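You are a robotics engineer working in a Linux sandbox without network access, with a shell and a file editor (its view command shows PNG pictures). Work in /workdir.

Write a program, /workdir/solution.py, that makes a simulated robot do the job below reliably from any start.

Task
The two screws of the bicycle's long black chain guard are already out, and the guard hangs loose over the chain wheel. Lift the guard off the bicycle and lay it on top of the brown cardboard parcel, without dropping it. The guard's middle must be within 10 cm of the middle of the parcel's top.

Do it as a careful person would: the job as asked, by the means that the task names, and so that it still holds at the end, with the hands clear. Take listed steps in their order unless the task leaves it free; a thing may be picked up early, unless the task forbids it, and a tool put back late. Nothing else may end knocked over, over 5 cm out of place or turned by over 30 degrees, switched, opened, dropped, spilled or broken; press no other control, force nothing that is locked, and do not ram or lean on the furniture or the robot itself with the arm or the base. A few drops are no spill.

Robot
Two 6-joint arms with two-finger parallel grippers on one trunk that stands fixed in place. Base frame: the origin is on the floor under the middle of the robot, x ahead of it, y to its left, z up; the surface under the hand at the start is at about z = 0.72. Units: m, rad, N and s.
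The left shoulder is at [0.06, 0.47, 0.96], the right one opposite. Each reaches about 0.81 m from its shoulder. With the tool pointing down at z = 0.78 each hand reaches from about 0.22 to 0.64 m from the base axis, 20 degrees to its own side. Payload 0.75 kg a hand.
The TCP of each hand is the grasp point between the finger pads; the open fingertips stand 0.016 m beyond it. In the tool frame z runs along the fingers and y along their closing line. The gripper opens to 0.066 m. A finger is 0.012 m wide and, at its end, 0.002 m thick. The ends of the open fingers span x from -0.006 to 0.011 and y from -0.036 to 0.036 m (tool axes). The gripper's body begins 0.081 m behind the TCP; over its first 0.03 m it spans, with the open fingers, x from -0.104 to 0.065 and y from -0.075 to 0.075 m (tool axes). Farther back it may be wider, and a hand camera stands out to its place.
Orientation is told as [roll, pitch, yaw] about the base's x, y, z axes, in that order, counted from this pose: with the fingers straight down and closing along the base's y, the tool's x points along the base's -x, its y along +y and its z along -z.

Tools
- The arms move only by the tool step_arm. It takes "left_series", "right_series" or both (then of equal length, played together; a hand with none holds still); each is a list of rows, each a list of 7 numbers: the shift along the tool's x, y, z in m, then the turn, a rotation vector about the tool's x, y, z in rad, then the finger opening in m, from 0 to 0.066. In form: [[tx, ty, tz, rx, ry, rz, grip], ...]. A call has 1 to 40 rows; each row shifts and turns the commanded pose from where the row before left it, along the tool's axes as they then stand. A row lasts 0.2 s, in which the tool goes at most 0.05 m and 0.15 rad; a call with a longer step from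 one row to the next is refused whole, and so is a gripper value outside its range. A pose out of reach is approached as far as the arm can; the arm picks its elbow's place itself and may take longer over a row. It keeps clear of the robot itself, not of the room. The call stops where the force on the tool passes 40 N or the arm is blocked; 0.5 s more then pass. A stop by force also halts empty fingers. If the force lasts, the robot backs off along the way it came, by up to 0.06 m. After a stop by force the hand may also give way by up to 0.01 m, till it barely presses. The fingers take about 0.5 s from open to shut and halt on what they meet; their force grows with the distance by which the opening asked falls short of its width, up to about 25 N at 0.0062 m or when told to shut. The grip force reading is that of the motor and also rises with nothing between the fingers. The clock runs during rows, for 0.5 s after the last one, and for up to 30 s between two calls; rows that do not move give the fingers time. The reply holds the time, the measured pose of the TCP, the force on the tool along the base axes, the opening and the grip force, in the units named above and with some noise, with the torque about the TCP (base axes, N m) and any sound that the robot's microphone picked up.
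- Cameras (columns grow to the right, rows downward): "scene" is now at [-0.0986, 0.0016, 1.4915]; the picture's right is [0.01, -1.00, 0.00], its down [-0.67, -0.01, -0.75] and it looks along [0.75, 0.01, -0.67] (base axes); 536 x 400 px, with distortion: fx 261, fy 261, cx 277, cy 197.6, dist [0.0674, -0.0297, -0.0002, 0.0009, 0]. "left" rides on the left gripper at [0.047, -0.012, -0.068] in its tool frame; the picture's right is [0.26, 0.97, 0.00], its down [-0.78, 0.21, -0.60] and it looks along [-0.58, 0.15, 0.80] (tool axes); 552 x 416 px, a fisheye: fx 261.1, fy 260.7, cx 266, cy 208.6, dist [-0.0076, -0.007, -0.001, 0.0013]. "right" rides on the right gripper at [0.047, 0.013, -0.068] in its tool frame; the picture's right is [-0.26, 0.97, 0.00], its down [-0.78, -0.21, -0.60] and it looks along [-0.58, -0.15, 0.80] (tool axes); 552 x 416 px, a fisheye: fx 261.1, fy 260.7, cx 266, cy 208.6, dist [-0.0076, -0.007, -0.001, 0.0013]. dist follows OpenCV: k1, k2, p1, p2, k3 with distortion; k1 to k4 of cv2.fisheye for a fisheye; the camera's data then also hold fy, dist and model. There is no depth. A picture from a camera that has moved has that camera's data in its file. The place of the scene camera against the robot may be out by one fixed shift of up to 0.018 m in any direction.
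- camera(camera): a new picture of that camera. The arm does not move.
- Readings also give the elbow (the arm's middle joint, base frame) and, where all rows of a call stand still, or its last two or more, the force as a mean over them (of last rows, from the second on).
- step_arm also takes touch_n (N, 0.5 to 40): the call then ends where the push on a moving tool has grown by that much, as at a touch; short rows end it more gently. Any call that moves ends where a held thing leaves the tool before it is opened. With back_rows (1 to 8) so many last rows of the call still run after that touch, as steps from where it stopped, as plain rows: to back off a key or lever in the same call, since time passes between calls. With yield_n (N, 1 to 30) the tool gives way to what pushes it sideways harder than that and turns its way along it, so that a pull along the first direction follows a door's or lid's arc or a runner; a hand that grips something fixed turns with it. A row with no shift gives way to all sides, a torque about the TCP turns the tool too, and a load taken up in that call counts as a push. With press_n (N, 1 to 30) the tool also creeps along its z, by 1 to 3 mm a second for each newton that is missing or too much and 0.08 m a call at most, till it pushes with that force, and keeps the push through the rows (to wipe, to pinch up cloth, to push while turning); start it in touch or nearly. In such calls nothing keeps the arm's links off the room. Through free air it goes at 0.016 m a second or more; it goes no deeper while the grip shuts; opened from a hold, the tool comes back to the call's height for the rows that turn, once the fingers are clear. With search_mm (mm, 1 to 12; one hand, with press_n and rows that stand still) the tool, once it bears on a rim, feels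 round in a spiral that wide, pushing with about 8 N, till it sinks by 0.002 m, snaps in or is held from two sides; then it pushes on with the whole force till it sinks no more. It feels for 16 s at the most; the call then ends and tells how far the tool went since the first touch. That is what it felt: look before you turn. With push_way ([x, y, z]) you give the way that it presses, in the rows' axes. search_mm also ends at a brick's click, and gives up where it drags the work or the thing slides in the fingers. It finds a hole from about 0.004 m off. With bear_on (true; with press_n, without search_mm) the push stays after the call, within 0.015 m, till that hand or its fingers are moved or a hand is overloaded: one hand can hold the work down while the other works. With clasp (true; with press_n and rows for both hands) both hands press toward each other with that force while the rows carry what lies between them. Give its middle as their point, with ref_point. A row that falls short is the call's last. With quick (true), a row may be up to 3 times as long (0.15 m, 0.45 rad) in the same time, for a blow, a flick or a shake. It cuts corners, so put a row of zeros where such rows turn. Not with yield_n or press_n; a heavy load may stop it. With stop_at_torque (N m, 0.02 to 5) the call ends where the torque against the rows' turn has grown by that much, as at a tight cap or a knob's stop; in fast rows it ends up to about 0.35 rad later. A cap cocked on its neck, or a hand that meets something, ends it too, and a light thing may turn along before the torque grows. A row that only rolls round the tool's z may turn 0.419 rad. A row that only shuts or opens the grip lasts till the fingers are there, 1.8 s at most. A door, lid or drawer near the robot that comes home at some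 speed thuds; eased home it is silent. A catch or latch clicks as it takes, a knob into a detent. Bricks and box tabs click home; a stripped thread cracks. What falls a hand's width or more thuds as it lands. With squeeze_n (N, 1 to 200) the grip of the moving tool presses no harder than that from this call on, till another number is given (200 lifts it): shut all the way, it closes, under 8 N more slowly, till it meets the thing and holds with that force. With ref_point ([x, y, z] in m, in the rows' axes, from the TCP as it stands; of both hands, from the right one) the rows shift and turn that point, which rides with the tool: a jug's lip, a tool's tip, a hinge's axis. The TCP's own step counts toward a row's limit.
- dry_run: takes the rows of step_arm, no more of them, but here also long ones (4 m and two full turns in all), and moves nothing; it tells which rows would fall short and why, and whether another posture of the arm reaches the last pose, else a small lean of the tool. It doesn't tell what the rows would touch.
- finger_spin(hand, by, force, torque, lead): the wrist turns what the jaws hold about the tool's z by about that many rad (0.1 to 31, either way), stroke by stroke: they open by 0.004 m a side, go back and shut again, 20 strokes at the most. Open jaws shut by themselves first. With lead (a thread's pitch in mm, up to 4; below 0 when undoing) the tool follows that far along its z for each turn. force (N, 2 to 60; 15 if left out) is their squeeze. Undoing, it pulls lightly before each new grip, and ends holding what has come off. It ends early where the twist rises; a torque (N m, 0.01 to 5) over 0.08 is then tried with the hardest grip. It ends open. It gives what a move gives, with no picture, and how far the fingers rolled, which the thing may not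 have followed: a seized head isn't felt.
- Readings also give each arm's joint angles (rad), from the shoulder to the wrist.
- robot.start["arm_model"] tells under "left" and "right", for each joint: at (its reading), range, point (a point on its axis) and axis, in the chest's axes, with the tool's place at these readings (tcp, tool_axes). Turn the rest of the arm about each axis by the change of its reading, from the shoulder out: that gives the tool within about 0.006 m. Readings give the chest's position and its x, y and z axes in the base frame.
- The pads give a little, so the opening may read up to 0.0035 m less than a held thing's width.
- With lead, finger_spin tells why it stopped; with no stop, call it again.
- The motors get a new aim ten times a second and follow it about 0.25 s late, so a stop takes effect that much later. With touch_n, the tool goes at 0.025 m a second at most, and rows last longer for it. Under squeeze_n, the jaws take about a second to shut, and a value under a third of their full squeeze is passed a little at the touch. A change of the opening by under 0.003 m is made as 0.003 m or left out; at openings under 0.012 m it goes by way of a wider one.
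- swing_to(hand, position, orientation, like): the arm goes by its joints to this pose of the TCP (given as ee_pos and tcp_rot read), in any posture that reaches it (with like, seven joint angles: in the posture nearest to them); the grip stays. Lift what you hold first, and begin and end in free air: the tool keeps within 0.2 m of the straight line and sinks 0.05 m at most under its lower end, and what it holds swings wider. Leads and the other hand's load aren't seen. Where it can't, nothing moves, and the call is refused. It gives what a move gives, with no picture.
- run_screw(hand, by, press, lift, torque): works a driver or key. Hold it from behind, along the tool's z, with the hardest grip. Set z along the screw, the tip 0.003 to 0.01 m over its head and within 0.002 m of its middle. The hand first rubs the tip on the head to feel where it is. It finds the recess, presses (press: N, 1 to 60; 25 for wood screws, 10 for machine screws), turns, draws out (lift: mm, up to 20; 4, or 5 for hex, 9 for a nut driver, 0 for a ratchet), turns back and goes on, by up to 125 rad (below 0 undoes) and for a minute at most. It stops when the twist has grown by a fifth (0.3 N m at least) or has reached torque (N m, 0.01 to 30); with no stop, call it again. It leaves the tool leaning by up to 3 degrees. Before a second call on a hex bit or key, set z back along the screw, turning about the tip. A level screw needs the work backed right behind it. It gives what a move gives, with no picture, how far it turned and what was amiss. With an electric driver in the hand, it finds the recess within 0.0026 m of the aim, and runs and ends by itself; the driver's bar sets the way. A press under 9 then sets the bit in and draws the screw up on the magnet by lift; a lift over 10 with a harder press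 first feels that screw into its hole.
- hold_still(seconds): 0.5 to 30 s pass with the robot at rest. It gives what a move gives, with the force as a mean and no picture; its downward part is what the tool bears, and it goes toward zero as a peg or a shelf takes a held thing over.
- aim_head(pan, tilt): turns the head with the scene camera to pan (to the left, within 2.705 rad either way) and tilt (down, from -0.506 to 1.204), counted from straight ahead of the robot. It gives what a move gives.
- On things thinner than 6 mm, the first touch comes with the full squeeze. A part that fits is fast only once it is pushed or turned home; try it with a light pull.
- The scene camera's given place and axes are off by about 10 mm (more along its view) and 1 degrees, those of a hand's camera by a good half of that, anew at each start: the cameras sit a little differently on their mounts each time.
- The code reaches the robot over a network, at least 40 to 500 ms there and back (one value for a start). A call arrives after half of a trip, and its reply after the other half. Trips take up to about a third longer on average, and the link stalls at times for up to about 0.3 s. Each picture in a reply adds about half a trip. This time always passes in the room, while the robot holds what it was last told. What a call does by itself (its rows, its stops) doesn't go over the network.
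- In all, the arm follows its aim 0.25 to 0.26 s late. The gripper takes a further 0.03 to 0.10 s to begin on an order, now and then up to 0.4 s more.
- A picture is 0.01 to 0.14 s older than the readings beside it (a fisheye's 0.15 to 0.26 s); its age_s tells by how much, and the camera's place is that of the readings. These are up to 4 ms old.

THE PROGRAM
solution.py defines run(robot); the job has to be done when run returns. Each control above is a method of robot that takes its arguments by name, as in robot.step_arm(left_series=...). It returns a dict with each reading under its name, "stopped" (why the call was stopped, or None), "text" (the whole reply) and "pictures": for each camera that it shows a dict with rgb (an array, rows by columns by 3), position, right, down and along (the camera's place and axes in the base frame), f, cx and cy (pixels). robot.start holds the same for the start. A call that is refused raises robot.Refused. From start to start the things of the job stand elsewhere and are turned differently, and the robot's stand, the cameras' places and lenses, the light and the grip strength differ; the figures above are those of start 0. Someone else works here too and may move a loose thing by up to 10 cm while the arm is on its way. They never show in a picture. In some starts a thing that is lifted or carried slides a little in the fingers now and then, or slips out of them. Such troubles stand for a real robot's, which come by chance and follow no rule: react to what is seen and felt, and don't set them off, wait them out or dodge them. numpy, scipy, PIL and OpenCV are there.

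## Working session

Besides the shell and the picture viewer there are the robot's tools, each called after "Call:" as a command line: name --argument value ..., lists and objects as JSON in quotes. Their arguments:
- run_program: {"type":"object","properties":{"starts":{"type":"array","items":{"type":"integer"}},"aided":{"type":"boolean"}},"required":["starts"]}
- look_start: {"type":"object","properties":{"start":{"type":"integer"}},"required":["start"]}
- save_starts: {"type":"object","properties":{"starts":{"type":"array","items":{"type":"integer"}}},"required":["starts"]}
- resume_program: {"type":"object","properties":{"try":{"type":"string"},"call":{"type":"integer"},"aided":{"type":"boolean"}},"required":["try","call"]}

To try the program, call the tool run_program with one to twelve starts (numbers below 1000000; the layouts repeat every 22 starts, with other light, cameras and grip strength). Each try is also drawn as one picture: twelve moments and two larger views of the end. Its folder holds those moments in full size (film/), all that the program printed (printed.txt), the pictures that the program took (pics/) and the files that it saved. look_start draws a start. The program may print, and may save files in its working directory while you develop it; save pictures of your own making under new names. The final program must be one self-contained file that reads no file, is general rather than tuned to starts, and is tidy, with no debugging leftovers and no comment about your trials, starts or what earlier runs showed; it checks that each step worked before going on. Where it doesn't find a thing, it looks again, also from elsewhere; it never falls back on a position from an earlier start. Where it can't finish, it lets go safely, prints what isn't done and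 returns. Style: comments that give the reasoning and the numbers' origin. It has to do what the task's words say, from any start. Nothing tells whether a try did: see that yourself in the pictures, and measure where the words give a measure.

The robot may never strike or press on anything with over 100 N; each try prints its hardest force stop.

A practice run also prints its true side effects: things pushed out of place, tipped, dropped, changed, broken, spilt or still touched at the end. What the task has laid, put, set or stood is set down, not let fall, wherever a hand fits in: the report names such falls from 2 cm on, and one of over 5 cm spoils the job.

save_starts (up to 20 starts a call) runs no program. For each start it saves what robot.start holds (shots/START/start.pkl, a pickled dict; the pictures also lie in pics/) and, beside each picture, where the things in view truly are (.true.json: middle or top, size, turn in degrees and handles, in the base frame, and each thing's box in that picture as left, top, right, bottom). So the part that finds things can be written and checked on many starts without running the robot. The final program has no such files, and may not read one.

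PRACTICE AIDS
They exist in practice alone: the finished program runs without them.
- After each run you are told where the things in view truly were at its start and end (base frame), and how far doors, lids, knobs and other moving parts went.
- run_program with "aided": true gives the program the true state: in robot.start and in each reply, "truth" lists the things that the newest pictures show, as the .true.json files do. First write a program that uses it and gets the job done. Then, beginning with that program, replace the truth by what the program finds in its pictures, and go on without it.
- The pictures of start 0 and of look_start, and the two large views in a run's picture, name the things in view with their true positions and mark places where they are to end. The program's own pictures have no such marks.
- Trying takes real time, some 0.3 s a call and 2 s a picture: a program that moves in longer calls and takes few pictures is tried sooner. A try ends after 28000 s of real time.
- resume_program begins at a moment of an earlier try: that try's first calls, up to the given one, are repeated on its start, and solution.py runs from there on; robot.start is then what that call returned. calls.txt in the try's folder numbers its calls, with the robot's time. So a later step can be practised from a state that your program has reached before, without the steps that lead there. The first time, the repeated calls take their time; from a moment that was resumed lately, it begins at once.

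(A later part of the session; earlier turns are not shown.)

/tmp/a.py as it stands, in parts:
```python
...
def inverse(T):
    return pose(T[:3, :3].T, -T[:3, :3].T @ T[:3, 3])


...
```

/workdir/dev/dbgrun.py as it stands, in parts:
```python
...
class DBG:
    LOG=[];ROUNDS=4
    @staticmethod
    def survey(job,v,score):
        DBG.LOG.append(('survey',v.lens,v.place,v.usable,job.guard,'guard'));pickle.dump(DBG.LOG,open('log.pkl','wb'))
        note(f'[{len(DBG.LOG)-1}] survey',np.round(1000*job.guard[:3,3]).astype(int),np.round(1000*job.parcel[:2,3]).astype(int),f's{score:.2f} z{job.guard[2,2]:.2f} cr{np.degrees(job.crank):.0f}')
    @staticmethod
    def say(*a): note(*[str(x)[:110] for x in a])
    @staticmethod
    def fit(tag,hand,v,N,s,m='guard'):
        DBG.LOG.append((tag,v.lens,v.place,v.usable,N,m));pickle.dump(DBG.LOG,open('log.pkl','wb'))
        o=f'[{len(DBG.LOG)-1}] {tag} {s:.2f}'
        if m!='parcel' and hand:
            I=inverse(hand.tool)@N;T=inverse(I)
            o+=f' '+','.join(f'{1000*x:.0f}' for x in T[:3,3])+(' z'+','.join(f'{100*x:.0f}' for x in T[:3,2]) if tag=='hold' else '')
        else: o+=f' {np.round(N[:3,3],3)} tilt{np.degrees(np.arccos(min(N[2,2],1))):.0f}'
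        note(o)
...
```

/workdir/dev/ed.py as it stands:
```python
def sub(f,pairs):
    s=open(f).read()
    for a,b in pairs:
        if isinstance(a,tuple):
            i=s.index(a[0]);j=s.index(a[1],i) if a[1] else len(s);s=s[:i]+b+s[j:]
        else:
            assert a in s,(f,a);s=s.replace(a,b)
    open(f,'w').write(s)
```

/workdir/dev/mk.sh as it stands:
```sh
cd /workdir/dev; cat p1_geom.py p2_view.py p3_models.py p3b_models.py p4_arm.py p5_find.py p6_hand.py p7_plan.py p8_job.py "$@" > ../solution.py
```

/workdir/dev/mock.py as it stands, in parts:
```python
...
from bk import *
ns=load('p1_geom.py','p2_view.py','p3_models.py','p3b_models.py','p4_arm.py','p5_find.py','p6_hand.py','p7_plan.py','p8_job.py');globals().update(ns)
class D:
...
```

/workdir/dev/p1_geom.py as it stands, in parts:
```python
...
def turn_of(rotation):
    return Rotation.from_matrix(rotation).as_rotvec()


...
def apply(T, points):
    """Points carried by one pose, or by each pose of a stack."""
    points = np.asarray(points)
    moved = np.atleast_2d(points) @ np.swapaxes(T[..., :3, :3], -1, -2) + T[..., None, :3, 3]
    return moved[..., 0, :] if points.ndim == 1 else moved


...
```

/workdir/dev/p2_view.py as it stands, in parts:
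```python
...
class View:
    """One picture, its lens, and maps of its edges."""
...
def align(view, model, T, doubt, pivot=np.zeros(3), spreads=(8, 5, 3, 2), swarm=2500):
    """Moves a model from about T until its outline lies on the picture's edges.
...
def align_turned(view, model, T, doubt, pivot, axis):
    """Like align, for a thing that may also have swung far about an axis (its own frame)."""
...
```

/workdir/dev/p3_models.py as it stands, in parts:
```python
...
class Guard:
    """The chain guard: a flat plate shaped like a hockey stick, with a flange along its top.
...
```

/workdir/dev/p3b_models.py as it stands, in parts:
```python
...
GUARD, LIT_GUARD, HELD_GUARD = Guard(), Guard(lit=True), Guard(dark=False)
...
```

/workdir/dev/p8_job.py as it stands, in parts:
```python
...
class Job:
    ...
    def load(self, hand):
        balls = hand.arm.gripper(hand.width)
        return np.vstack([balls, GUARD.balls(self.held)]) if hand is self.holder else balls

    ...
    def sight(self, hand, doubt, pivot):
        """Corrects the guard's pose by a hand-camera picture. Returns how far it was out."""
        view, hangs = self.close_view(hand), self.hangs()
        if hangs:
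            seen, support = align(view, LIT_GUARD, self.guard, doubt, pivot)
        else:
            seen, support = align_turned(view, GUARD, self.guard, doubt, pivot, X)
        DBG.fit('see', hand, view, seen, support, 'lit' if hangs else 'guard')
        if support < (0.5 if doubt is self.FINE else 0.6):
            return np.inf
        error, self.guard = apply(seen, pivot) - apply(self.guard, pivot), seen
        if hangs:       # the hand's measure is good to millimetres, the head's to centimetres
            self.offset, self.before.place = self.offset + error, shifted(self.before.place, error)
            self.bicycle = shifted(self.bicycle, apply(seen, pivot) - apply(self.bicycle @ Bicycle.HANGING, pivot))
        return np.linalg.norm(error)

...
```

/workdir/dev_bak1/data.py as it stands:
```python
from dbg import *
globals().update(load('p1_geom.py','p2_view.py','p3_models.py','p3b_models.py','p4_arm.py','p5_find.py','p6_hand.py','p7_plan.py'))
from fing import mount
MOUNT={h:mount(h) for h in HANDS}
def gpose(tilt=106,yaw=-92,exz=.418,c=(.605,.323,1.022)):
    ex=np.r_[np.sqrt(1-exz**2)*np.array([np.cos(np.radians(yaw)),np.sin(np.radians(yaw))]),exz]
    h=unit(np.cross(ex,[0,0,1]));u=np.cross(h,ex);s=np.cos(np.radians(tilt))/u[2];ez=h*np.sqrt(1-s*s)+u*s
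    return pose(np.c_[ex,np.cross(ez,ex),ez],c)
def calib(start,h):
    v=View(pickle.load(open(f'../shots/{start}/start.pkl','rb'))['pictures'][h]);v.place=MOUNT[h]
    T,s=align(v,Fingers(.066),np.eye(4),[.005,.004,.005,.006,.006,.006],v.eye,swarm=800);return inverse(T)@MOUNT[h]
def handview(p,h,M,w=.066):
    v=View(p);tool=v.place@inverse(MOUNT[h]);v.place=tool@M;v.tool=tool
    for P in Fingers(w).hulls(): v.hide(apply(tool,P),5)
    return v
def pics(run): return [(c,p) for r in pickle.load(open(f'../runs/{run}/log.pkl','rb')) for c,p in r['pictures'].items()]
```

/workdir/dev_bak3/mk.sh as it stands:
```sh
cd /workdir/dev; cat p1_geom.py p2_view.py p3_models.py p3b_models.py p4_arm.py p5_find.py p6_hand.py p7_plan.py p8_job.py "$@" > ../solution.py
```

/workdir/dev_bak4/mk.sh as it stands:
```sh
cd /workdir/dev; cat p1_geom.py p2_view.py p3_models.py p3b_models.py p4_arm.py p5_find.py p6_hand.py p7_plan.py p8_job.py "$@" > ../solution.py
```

View /workdir/pics/a.jpg

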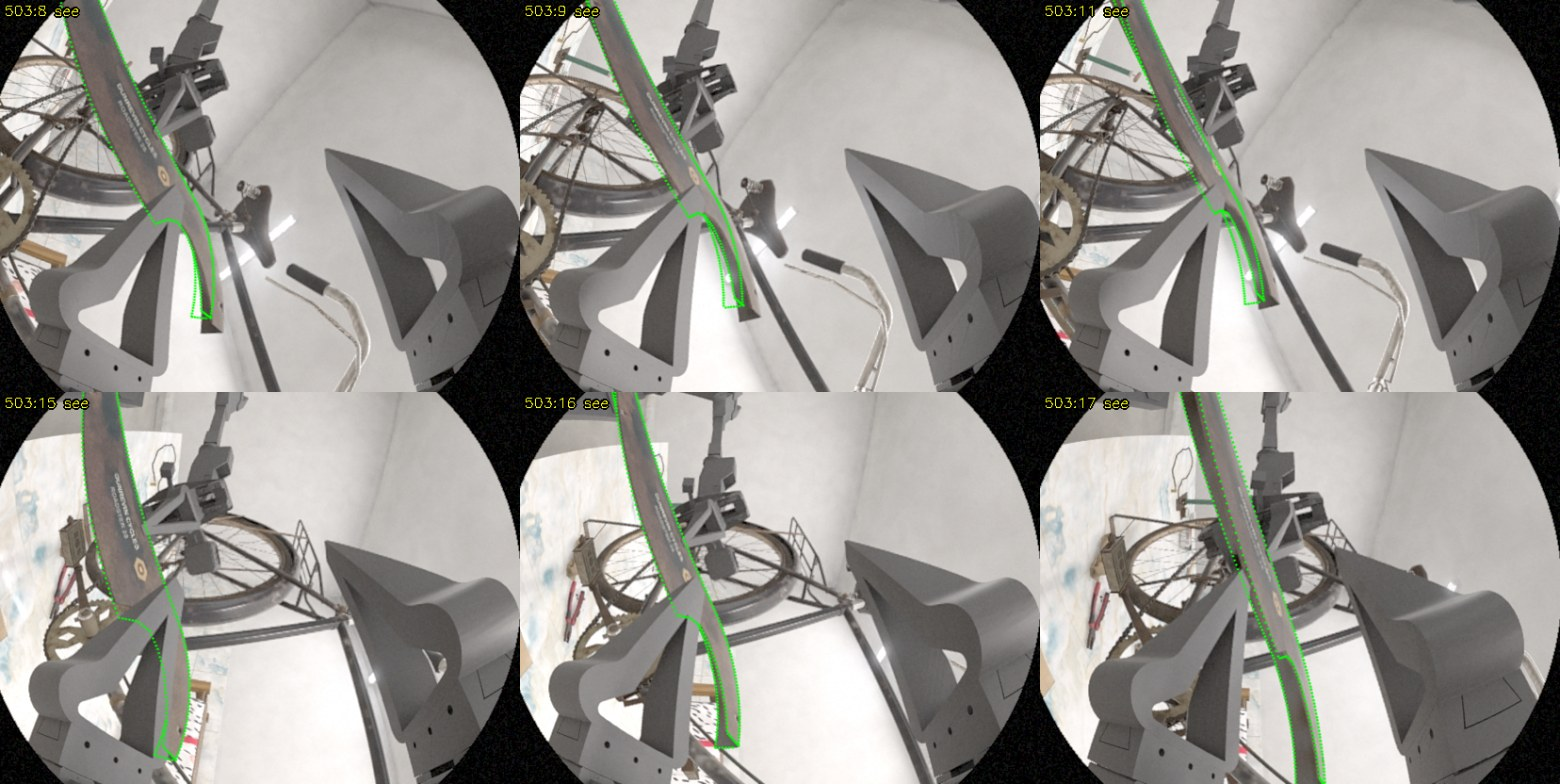

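```bash
cd /workdir/dev; grep -n "GUARD = \|GUARD," p3*.py; cat > ho.py <<'E'
from data import *
import sys,glob,time
D=[]
for f in sorted(glob.glob('../runs/0[3-7]*/log.pkl')):
    try: L=pickle.load(open(f,'rb'))
    except: continue
    for i in range(1,len(L)):
        if isinstance(L[i],tuple) and len(L[i])>5 and L[i][0]=='see' and L[i-1][0]=='hold' and L[i][5]=='guard': D.append((f[8:-8],i,L[i],L[i-1][4],[l for l in L[i:i+8] if l[0]=='see']))
pickle.dump(D,open('ho.pkl','wb'));print(len(D),[d[0] for d in D])
E
python ho.py
```

```text
p3b_models.py:109:GUARD, LIT_GUARD, HELD_GUARD = Guard(), Guard(lit=True), Guard(dark=False)
57 ['035_start133', '039_start268', '039_start268', '039_start268', '039_start271', '039_start271', '039_start271', '039_start271', '039_start273', '039_start273', '039_start273', '039_start273', '039_start276', '039_start278', '039_start281', '039_start281', '039_start281', '039_start281', '039_start283', '040_start290', '040_start290', '040_start295', '040_start300', '040_start303', '040_start303', '042_start290', '042_start290', '042_start290', '044_start315', '047_start293', '047_start293', '057_start399', '057_start403', '057_start405', '057_start421', '057_start425', '057_start425', '057_start427', '057_start443', '057_start444', '057_start447', '058_start463', '058_start465', '058_start466', '058_start469', '058_start471', '058_start480', '059_start495', '059_start497', '068_start501', '068_start503', '068_start503', '068_start504', '068_start509', '068_start519', '072_start503', '072_start503']
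```

```bash
cd /workdir/dev; cat > ho2.py <<'E'
from data import *
import sys,time
D=pickle.load(open('ho.pkl','rb'))[19:][int(sys.argv[1])::2]
piv=np.array([.025,-.003,.0155]);dbt=np.array([.02]*3+[.11]*3)
LB=Guard(lit=True,dark=False);out=[]
for name,i,e,prior,_ in D:
    v=View(e[1]);v.place,v.usable=e[2],e[3]
    if np.linalg.norm(v.eye-prior[:3,3])>.4: continue
    R={}
    for k,f in dict(A=lambda:align_turned(v,GUARD,prior,dbt,piv,X),B=lambda:align(v,LIT_GUARD,prior,dbt,piv),C=lambda:align(v,LB,prior,dbt,piv),
        D=lambda:align(v,LIT_GUARD,prior,dbt,piv,(12,8,5,3,2),4000),E=lambda:align(v,GUARD,prior,dbt,piv,(12,8,5,3,2),4000),F=lambda:align(v,LIT_GUARD,prior,dbt,piv,(16,12,8,5,3,2))).items():
        T,s=f();R[k]=(T,s,align(v,GUARD,T,[1e-5]*6,piv,(),1)[1])
    b=max(R.values(),key=lambda r:r[2]);d=inverse(prior)@b[0]
    print(name[:3]+name[9:],i,f'{b[2]:.2f}',np.round(1000*(apply(d,piv)-piv)).astype(int),np.round(np.degrees(turn_of(d[:3,:3]))).astype(int),' '.join(f'{k}{1000*np.linalg.norm(apply(r[0],piv)-apply(b[0],piv)):.0f}/{r[1]:.2f}' for k,r in R.items()),flush=True)
E
export OMP_NUM_THREADS=1; (python ho2.py 0 > o0 2>&1 & python ho2.py 1 > o1 2>&1; wait); cat o0 o1 | sed 's/  */ /g'
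```

```text
040290 8 0.77 [-19 -1 3] [2 3 0] A10/0.71 B8/0.64 C7/0.68 D16/0.63 E0/0.75 F15/0.63
040295 8 0.80 [-25 -10 -13] [6 1 2] A1/0.80 B11/0.75 C12/0.74 D5/0.76 E0/0.80 F11/0.73
040303 8 0.90 [-11 -5 4] [ 4 -1 1] A6/0.87 B1/0.88 C0/0.90 D0/0.90 E6/0.88 F0/0.90
042290 8 0.91 [-22 2 12] [-7 0 0] A43/0.56 B45/0.54 C0/0.90 D34/0.59 E40/0.55 F44/0.56
042290 22 0.63 [-5 22 10] [-8 2 5] A65/0.82 B0/0.65 C9/0.60 D1/0.63 E10/0.60 F1/0.64
047293 13 0.78 [ -5 13 -40] [48 4 18] A0/0.76 B9/0.27 C19/0.25 D16/0.24 E13/0.41 F9/0.29
057399 7 0.85 [-4 -2 8] [-1 -4 3] A1/0.85 B9/0.82 C9/0.81 D9/0.81 E0/0.83 F10/0.41
057405 8 0.91 [-21 -12 -10] [6 2 1] A0/0.90 B8/0.85 C8/0.88 D8/0.84 E0/0.91 F9/0.86
057425 8 0.32 [ 8 26 7] [ 5 -5 9] A1/0.33 B20/0.34 C35/0.18 D27/0.36 E0/0.31 F20/0.32
057427 8 0.78 [-41 46 -65] [38 5 3] A0/0.78 B87/0.47 C87/0.44 D98/0.70 E106/0.49 F99/0.73
057444 8 0.90 [-19 -7 0] [3 1 1] A5/0.89 B0/0.75 C0/0.77 D0/0.76 E5/0.89 F0/0.76
058463 8 0.88 [-1 3 3] [5 0 2] A2/0.84 B0/0.76 C0/0.77 D0/0.78 E4/0.88 F0/0.77
058466 8 0.90 [ -4 -12 9] [-3 1 4] A0/0.90 B3/0.83 C3/0.83 D3/0.83 E0/0.90 F3/0.83
058471 8 0.93 [-16 -3 10] [0 1 5] A0/0.93 B6/0.87 C6/0.84 D6/0.87 E4/0.81 F7/0.87
059495 8 0.88 [ -8 -5 -23] [ 1 -3 4] A6/0.86 B13/0.70 C15/0.67 D14/0.69 E6/0.87 F0/0.69
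068501 8 0.91 [-14 8 4] [ 2 -1 2] A9/0.88 B10/0.85 C10/0.86 D0/0.88 E9/0.89 F10/0.85
068503 15 0.90 [ -3 7 -61] [23 5 2] A0/0.89 B56/0.83 C59/0.41 D58/0.39 E51/0.48 F57/0.70
068509 8 0.89 [-11 -4 -4] [ 5 -4 1] A7/0.88 B1/0.80 C0/0.80 D0/0.80 E6/0.88 F0/0.80
072503 8 0.92 [-40 -21 4] [ 0 0 -6] A27/0.59 B23/0.55 C0/0.92 D23/0.65 E13/0.81 F28/0.65
040290 13 0.86 [-18 -3 5] [1 2 0] A6/0.78 B0/0.80 C6/0.72 D1/0.80 E8/0.78 F3/0.74
040300 7 0.83 [6 1 1] [3 0 6] A0/0.83 B3/0.78 C3/0.80 D3/0.80 E0/0.82 F3/0.78
040303 12 0.91 [ -9 -13 4] [ 4 -1 3] A1/0.92 B8/0.89 C0/0.91 D8/0.90 E1/0.91 F8/0.90
042290 15 0.86 [-21 4 9] [-7 0 0] A31/0.61 B26/0.62 C0/0.88 D26/0.63 E32/0.60 F24/0.61
044315 10 0.68 [-4 12 16] [-5 -3 7] A7/0.53 B24/0.55 C0/0.64 D15/0.54 E4/0.58 F8/0.37
047293 20 0.87 [ 0 20 -30] [54 -1 6] A0/0.87 B33/0.22 C39/0.25 D33/0.28 E80/0.30 F35/0.20
057403 12 0.88 [ -9 -4 -13] [11 -2 4] A0/0.83 B8/0.85 C12/0.78 D17/0.65 E9/0.77 F10/0.84
057421 12 0.94 [-6 7 0] [-1 -5 0] A9/0.92 B0/0.93 C7/0.87 D0/0.94 E9/0.92 F0/0.94
057425 15 0.41 [-7 18 15] [-16 -4 8] A6/0.33 B3/0.32 C23/0.30 D0/0.39 E5/0.38 F5/0.41
057443 8 0.89 [-11 -3 -12] [11 -4 -1] A6/0.88 B2/0.86 C2/0.86 D0/0.84 E6/0.89 F19/0.22
057447 8 0.80 [-13 1 -2] [ 6 -3 6] A1/0.78 B3/0.81 C3/0.80 D3/0.81 E0/0.80 F3/0.80
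058465 8 0.87 [ 0 -1 -5] [ 4 -4 3] A0/0.86 B3/0.82 C3/0.82 D3/0.82 E0/0.87 F2/0.82
058469 8 0.84 [-13 4 -3] [ 4 -3 4] A7/0.82 B8/0.77 C0/0.86 D3/0.66 E7/0.80 F8/0.78
058480 7 0.89 [-14 -1 -2] [-3 4 3] A7/0.88 B0/0.85 C0/0.85 D26/0.72 E7/0.87 F0/0.86
059497 7 0.88 [ 9 -9 -4] [-1 -1 1] A0/0.86 B9/0.87 C8/0.87 D8/0.87 E0/0.88 F8/0.87
068503 8 0.89 [-35 -17 2] [ 1 -1 -6] A39/0.78 B12/0.76 C0/0.90 D16/0.84 E42/0.35 F18/0.70
068504 8 0.89 [ 8 16 5] [-3 2 0] A0/0.89 B4/0.90 C10/0.88 D9/0.89 E0/0.89 F9/0.88
068519 8 0.88 [ 12 -6 -12] [ 5 0 -2] A0/0.88 B15/0.76 C31/0.29 D32/0.30 E0/0.88 F33/0.31
072503 15 0.88 [-23 -23 -13] [ 8 3 -2] A0/0.87 B13/0.86 C13/0.86 D13/0.85 E11/0.89 F13/0.85
```

```bash
cd /workdir/dev; cat > ho2.py <<'E'
from data import *
import sys,time
D=pickle.load(open('ho.pkl','rb'))[19:][int(sys.argv[1])::2]
piv=np.array([.025,-.003,.0155]);dbt=np.array([.02]*3+[.11]*3)
LB=Guard(lit=True,dark=False);out=[]
for name,i,e,prior,_ in D:
    v=View(e[1]);v.place,v.usable=e[2],e[3]
    if np.linalg.norm(v.eye-prior[:3,3])>.4: continue
    R={k:align_turned(v,m,prior,dbt,piv,X) for k,m in dict(G=GUARD,H=HELD_GUARD,L=LB).items()}
    b=max(R.values(),key=lambda r:r[1]);e=lambda r:1000*np.linalg.norm(apply(r[0],piv)-apply(b[0],piv))
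    if max(map(e,R.values()))>13 or b[1]<.75: print(name[:3]+name[9:],i,' '.join(f'{k}{e(r):.0f}/{r[1]:.2f}' for k,r in R.items()),flush=True)
E
export OMP_NUM_THREADS=1; (python ho2.py 0 > o0 2>&1 & python ho2.py 1 > o1 2>&1; wait); cat o0 o1 | sed 's/  */ /g'
```

```text
040290 8 G5/0.71 H0/0.75 L2/0.68
042290 8 G43/0.56 H0/0.92 L0/0.90
042290 22 G0/0.82 H72/0.67 L72/0.71
047293 13 G17/0.76 H8/0.54 L0/0.77
057425 8 G173/0.33 H179/0.39 L0/0.42
057427 8 G103/0.78 H21/0.67 L0/0.80
059495 8 G0/0.86 H0/0.87 L20/0.67
068503 15 G1/0.89 H0/0.91 L60/0.41
072503 8 G27/0.59 H13/0.82 L0/0.92
042290 15 G31/0.61 H1/0.82 L0/0.88
044315 10 G55/0.53 H0/0.68 L53/0.64
057425 15 G68/0.33 H0/0.49 L0/0.49
057447 8 G3/0.78 H16/0.75 L0/0.80
068503 8 G39/0.78 H89/0.64 L0/0.90
068519 8 G0/0.88 H0/0.88 L80/0.57
```

```bash
cd /workdir/dev; python - <<'E'
from ed import sub
sub('p3b_models.py',[('GUARD, LIT_GUARD, HELD_GUARD = Guard(), Guard(lit=True), Guard(dark=False)','GUARD, LIT_GUARD = Guard(), Guard(lit=True)\nHELD_GUARD, SHINY_GUARD = Guard(dark=False), Guard(lit=True, dark=False)')])
sub('p8_job.py',[('''        else:
            seen, support = align_turned(view, GUARD, self.guard, doubt, pivot, X)
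''','''        else:       # off the bicycle it may look black, or mirror the ceiling's light
            seen, support = max((align_turned(view, model, self.guard, doubt, pivot, X)
                                 for model in (GUARD, SHINY_GUARD)), key=lambda fit: fit[1])
''')])
E
cat p3b_models.py p5_find.py
```

```text
def arc(centre, axis, radius, first=0, last=360):
    """Corners of an upright ring; angles in degrees, counted upward from the forward side."""
    ahead = unit(np.cross(axis, Z))
    angles = np.radians(np.linspace(first, last, round((last - first) / 10) + 1))[:, None]
    return centre + radius * (np.cos(angles) * ahead + np.sin(angles) * np.cross(ahead, unit(axis)))


class Bicycle:
    """The bicycle on its stand as tubes (corners, radius), measured in rectified pictures.

    Its frame lies on the floor under the crank axle: x forward, y to the rider's left, z up.
    """

    REAR, CRANK, FRONT = np.array([[-0.5, 0, 1.112], [0, 0, 1.058], [0.618, -0.04, 1.063]])
    STEERED = [0.61, 0.75, 0.27]                # the front axle
    # Unscrewed, the guard drops onto the crank's boss: tail 25 degrees down, top leaning out.
    HANGING = pose(axes([0.094, -0.957, -0.276], [-0.409, -0.289, 0.866]), [-0.126, -0.057, 1.022])
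    PEDAL = np.radians(221)                     # where the crank then points: back and down
    PLAIN = [(arc(REAR, Y, 0.327, 195, 345), 0.022),            # rear tyre
             (arc(REAR, Y, 0.338, 0, 180), 0.033),              # and with its mudguard
             (arc(FRONT, STEERED, 0.327, 170, 390), 0.021),     # front tyre
             ([[-0.04, 0, 1.16], [-0.24, 0, 1.68]], 0.015),     # seat tube
             ([[0.09, 0, 1.145], [0.39, 0, 1.43]], 0.015),      # down tube
             ([[-0.48, -0.055, 1.14], [-0.22, -0.02, 1.55]], 0.009)]    # seat stay
    OTHER = [(arc(FRONT, STEERED, 0.34, 30, 170), 0.033),       # front mudguard
             ([[0.09, 0, 1.145], CRANK, [-0.04, 0, 1.16]], 0.018),
             ([[0.618, -0.04, 1.063], [0.52, -0.03, 1.17], [0.42, 0, 1.39]], 0.055),    # fork
             ([[0.42, 0, 1.39], [0.28, 0, 1.72]], 0.035),       # head tube
             ([[0.33, 0, 1.6], [-0.22, 0, 1.62]], 0.016),       # top tube
             ([[0.28, 0, 1.72], [0.17, -0.16, 1.7], [0, -0.07, 1.63]], 0.04),   # handlebar
             ([[-0.87, -0.06, 1.52], [-0.27, -0.06, 1.52]], 0.02),      # rack
             ([[-0.6, -0.07, 1.52], [-0.5, -0.07, 1.112]], 0.01),
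             ([[-0.5, -0.085, 1.11], [-0.5, 0.085, 1.11]], 0.04),       # rear hub
             ([[-0.5, -0.073, 1.11], [-0.463, -0.133, 0.73], [-0.463, 0.133, 0.73]], 0.012),   # stand
             ([[0, -0.025, 1.058], [-0.15, -0.032, 1.078], [-0.5, -0.055, 1.112]], 0.011),
             ([[-0.24, -0.04, 1.1], [-0.24, -0.078, 1.115]], 0.009),    # the guard's rear bracket
             ([[0, -0.047, 1.154], [-0.5, -0.047, 1.15]], 0.006),       # chain
             ([[0, -0.047, 0.96], [-0.5, -0.047, 1.07]], 0.006),
             (arc(CRANK - 0.047 * Y, Y, 0.096), 0.006),                 # chain wheel
             (arc(CRANK - 0.047 * Y, Y, 0.05), 0.006),
             ([[0, -0.08, 1.058], CRANK], 0.018),
             (arc(REAR, Y, 0.23), 0.02), (arc(REAR, Y, 0.13), 0.03),    # spokes
             (arc(FRONT, STEERED, 0.23), 0.02), (arc(FRONT, STEERED, 0.13), 0.03)]

    def __init__(self):
        self.tubes = [(*along(corners, 0.004), radius) for corners, radius in self.PLAIN]
        self.spine = np.vstack([points[::8] for points, _, _ in self.tubes])

    def edges(self, eye):
        """Both silhouettes of the tubes that stand out plainly."""
        strips = []
        for points, ahead, radius in self.tubes:
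            out = unit(np.cross(ahead, eye - points))
            strips += [np.stack([points + s * radius * out, ahead, s * out], 1) for s in (1, -1)]
        return np.concatenate(strips)

    def misfit(self, view, poses):
        return view.bright(apply(poses, self.spine))

    def crank(self, angle):
        """The right crank, 0.178 m long, and its pedal, which hangs level."""
        end = self.CRANK + 0.178 * np.array([np.cos(angle), 0, np.sin(angle)])
        return [([self.CRANK - 0.085 * Y, end - 0.09 * Y], 0.009),
                (end + [[-0.023, -0.12, 0], [-0.023, -0.19, 0], [0.023, -0.19, 0], [0.023, -0.12, 0]], 0.018)]

    def balls(self, T, crank=None):
        """Rows (x, y, z, radius) that cover the bicycle standing at T."""
        tubes = self.PLAIN + self.OTHER + ([] if crank is None else self.crank(crank))
        parts = [(along(corners, 0.006)[0], radius) for corners, radius in tubes]
        return np.vstack([np.column_stack([apply(T, p), np.full(len(p), r)]) for p, r in parts])


class Parcel:
    """The cardboard box, 0.30 x 0.22 x 0.15 m, about the middle of its top."""

    HALF, HEIGHT = np.array([0.15, 0.11]), 0.15

    def __init__(self):
        ring = np.array([[1, 1], [-1, 1], [-1, -1], [1, -1]]) * self.HALF
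        self.top = np.column_stack([ring, np.zeros(4)])
        self.corners = np.vstack([self.top, self.top - self.HEIGHT * Z])

    def box(self, T):
        return shifted(T, -self.HEIGHT / 2 * T[:3, 2]), np.r_[self.HALF, self.HEIGHT / 2]

    def edges(self, eye):
        """The top's four edges, and the foot and outer uprights of the sides in sight."""
        ends = list(zip(self.top, np.roll(self.top, -1, 0)))
        normals = [unit(a + b) for a, b in ends]
        seen = [(eye - a) @ n > 0 for (a, _), n in zip(ends, normals)]
        down, strips = -self.HEIGHT * Z, []
        for i, ((a, b), normal) in enumerate(zip(ends, normals)):
            strips.append(edge_strip([a, b], Z if seen[i] else normal, 0.003))
            if seen[i]:
                strips.append(edge_strip([a + down, b + down], -Z, 0.003))
                strips += [edge_strip([c, c + down], unit(c - d), 0.003) for c, d, hidden in
                           ((a, b, not seen[i - 1]), (b, a, not seen[(i + 1) % 4])) if hidden]
        return np.concatenate(strips)

    def misfit(self, view, poses):
        """Cardboard has to lie just inside the top's edges, and none well outside the box."""
        inner = along(np.vstack([self.top, self.top[:1]]) * 0.88, 0.04)[0]
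        cells = view.cell(view.project(apply(poses, inner)))
        return 0.5 * ((1 - view.cardboard[cells]) * view.usable[cells]).mean(-1)


GUARD, LIT_GUARD = Guard(), Guard(lit=True)
HELD_GUARD, SHINY_GUARD = Guard(dark=False), Guard(lit=True, dark=False)
BICYCLE, PARCEL = Bicycle(), Parcel()


# ---------------------------------------------------------------- finding things

def standing(xs, ys, yaws, T=np.eye(4)):
    """All poses that T takes when it is turned about the vertical and shifted over a grid."""
    x, y, yaw = (grid.ravel() for grid in np.meshgrid(xs, ys, yaws))
    return pose(about(Z, yaw), np.column_stack([x, y, 0 * x])) @ T


def upright(T, height):
    """T set level at this height."""
    return pose(turn(np.arctan2(T[1, 0], T[0, 0]) * Z), [*T[:2, 3], height])


def leaders(poses, merits, count, apart):
    """The best poses, leaving out those within `apart` (m) of a better one."""
    marks, merits, best = apply(poses, np.array([[-0.2, 0, 0], [0.2, 0, 0]])), merits.copy(), []
    for _ in range(count):
        i = merits.argmax()
        best.append(poses[i])
        merits[np.linalg.norm(marks - marks[i], axis=-1).max(1) < apart] = -np.inf
    return best


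def sampled(view, chart, poses, points):
    """Mean of a chart over a model's points, for each of many poses."""
    return np.concatenate([chart[view.cell(view.project(apply(part, points)))].mean(1)
                           for part in np.array_split(poses, len(poses) // 4000 + 1)])


def dark_streaks(view, width):
    """1 where the picture is much darker than its surroundings within `width` px."""
    disc = cv2.getStructuringElement(cv2.MORPH_ELLIPSE, (width, width))
    around = cv2.morphologyEx(view.grey, cv2.MORPH_CLOSE, disc)
    return np.clip(3 * (1 - view.grey / (around + 0.05)) - 0.9, 0, 1) * (view.grey < 0.45)


def find_bicycle(view, last=None):
    """The bicycle's pose, from its dark tubes and tyres; `last` unless another fits far better."""
    still = 0 if last is None else align(view, BICYCLE, last, [0.005] * 3 + [0.01] * 3, Bicycle.CRANK, (3, 2), 400)[1]
    if still > 0.55:
        return last
    streaks = dark_streaks(view, 27)
    chart = np.where(view.usable, cv2.GaussianBlur(streaks, (0, 0), 5), 0.15)
    poses = standing(np.arange(0.3, 1.1, 0.04), np.arange(-0.9, 0.9, 0.03), np.radians(np.arange(-170, -9, 4)))
    # The guard's side has to face the robot; seen end on, the bicycle would fit any one streak.
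    poses = poses[(unit(poses[:, :2, 3] - view.eye[:2]) * poses[:, :2, 1]).sum(1) > 0.3]
    fits = [align(view, BICYCLE, T, [0.03, 0.03, 0.012, 0.015, 0.015, 0.05], Bicycle.CRANK, swarm=1200)
            for T in leaders(poses, sampled(view, chart, poses, BICYCLE.spine), 4, 0.08)]
    T, support = max(fits, key=lambda fit: fit[1])
    if support < max(0.42, 1.4 * still):
        return last
    # It stands level; a tilt in the fit is the camera's, so only the crank's place is kept.
    return upright(pose(T[:3, :3], apply(T, Bicycle.CRANK)), 0)


def find_parcel(view):
    """The pose of the parcel's top: the box that covers most cardboard and least counter."""
    count, _, boxes, middles = cv2.connectedComponentsWithStats((view.cardboard > 0.5).astype(np.uint8))
    worth = (view.cardboard - (1 - view.cardboard) * np.clip((view.grey - 0.4) * 5, 0, 1)) * view.usable
    worth = np.ascontiguousarray(worth[::2, ::2], np.float32)

    def cover(corners):
        mask = np.zeros(worth.shape, np.uint8)
        cv2.fillConvexPoly(mask, cv2.convexHull(np.int32(np.clip(corners, -999, 999) * 4)), 1, shift=3)
        return cv2.mean(worth, mask)[0] * cv2.countNonZero(mask)

    best, most = None, 0
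    for blob in 1 + np.argsort(-boxes[1:, 4])[:2]:
        ray = view.rays(middles[blob])[0]
        if ray[2] > -0.2:
            continue
        x, y, _ = view.eye + ray * (TABLE + 0.7 * Parcel.HEIGHT - view.eye[2]) / ray[2]
        near = np.arange(-0.1, 0.101, 0.02)
        poses = standing(x + near, y + near, np.radians(np.arange(0, 180, 12)),
                         pose(position=(TABLE + Parcel.HEIGHT) * Z))
        merits = [cover(corners) for corners in view.project(apply(poses, PARCEL.corners))]
        if max(merits) > most:
            best, most = poses[np.argmax(merits)], max(merits)
    if best is None:
        return None
    T, support = align(view, PARCEL, best, [0.015, 0.015, 0.005, 0.015, 0.015, 0.1], swarm=1000)
    return upright(T, TABLE + Parcel.HEIGHT) if support > 0.45 else None


def known_dark(view, bicycle, before=None):
    """1 where the bicycle is, or where an earlier picture already showed something dark."""
    known = np.zeros(view.grey.shape, np.uint8)
    for u, v in view.project(BICYCLE.balls(bicycle)[:, :3]):
        cv2.circle(known, (int(u), int(v)), 5, 1, -1)
    if before is None:
        return known
    # The head only turns between pictures, so any likely distance maps one onto the other.
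    rays = view.rays(np.indices(known.shape)[::-1].reshape(2, -1).T)
    cells = before.cell(before.project(view.eye + 0.85 * rays))
    dark = cv2.dilate(dark_streaks(before, 45) * (1 - before.cardboard), np.ones((5, 5))) > 0.3
    return np.where(before.usable[cells], dark[cells], known.ravel()).reshape(known.shape)


def find_crank(view, bicycle, last):
    """The crank's angle: where a dark arm and pedal show that the frame does not account for."""
    chart = cv2.GaussianBlur(dark_streaks(view, 27), (0, 0), 2)
    chart[(known_dark(view, bicycle) > 0) | (view.usable == 0)] = 0.3
    turns = np.radians(np.arange(-90, 91, 3))
    merits = [sum(sampled(view, chart, bicycle[None], along(corners, 0.01)[0][-10:])[0]
                  for corners, _ in BICYCLE.crank(last + by)) for by in turns]
    return last + turns[np.argmax(merits - 0.15 * np.abs(turns))]


def find_guard(view, bicycle, parcel, last, before):
    """The guard on the bicycle, about where it last was, or lying anywhere: (score, pose).

    The score adds darkness and edges, up to 1 each; other things get some 1.2 at best.
    """
    T, support = align(view, LIT_GUARD, bicycle @ Bicycle.HANGING, [0.012] * 3 + [0.04, 0.03, 0.03], swarm=1200)
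    if support > 0.62:
        return 2, T
    # Its glossy hollow side looks grey, so off the cardboard a little darkness is enough.
    dark = cv2.GaussianBlur(np.minimum(dark_streaks(view, 45) * (3 - 2 * view.cardboard), 1), (0, 0), 1.5)
    known = known_dark(view, bicycle, before)
    inside = np.where(view.usable, np.where(known, 0.4 * dark, dark), 0.3)
    outside = dark * view.usable * (1 - known)
    fringe = np.vstack([GUARD.sheet[::12, 0] + 0.02 * GUARD.sheet[::12, 2] * [1, 1, 0],
                        GUARD.bend[::12, 0] + 0.025 * GUARD.bend[::12, 2]])
    fringe = fringe[[cv2.pointPolygonTest(GUARD.plate, tuple(p[:2]), True) < -0.01 for p in fringe]]

    def merit(poses):
        """Dark within the outline and none just outside it; and not in or behind the parcel."""
        sight = apply(poses, GUARD.inside[::8])[:, :, None]
        sight = sight + np.arange(0, 0.3, 0.05)[:, None] * unit(view.eye - sight)
        hidden = (box_gap(sight, *PARCEL.box(parcel)) < -0.025).any(2).mean(1)
        return sampled(view, inside, poses, GUARD.inside[::2]) - 0.7 * sampled(view, outside, poses, fringe) - hidden

    # Height, and (roll, pitch): face up, face down or on its flange on the counter; leaning on
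    # something; or on the parcel, where face up it rests like a roof.
    rests = ((0.02, [(0, 0), (180, 0), (-90, 0)]), (0.09, product((0, 180), (-25, 0, 25))),
             (Parcel.HEIGHT + 0.012, [(20, 0), (180, 0)]))
    spots, starts = standing(np.arange(0.16, 1, 0.015), np.arange(-0.9, 0.9, 0.015), [0]), []
    for height, attitudes in rests:
        places = shifted(spots, (TABLE + height) * Z)
        places = places[np.argsort(-sampled(view, inside, places, 0.01 * np.eye(3)))[:300]]
        for attitude in attitudes:
            tilted = pose(Rotation.from_euler("xy", attitude, degrees=True).as_matrix()) @ pose(position=-Guard.WEIGHT)
            poses = (places[:, None] @ standing([0], [0], np.radians(np.arange(0, 360, 5)), tilted)).reshape(-1, 4, 4)
            poses = poses[np.argsort(-sampled(view, inside, poses, GUARD.inside[::4]))[:2000]]
            starts += leaders(poses, merit(poses), 2, 0.1)
    starts = np.array(starts)
    starts = list(starts[np.argsort(-merit(starts))[:12]]) + ([] if last is None else [last])
    fits = [align(view, GUARD, T, [0.012] * 3 + [0.2, 0.1, 0.06], swarm=1000) for T in starts]
    scores = merit(np.array([T for T, _ in fits])) + [support for _, support in fits]
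    return scores.max(), fits[scores.argmax()][0]
```

```bash
cd /workdir/dev; sed -i 's/ROUNDS=4/ROUNDS=6/' dbgrun.py; sh mk.sh dbgrun.py
```

```text
(no output)
```

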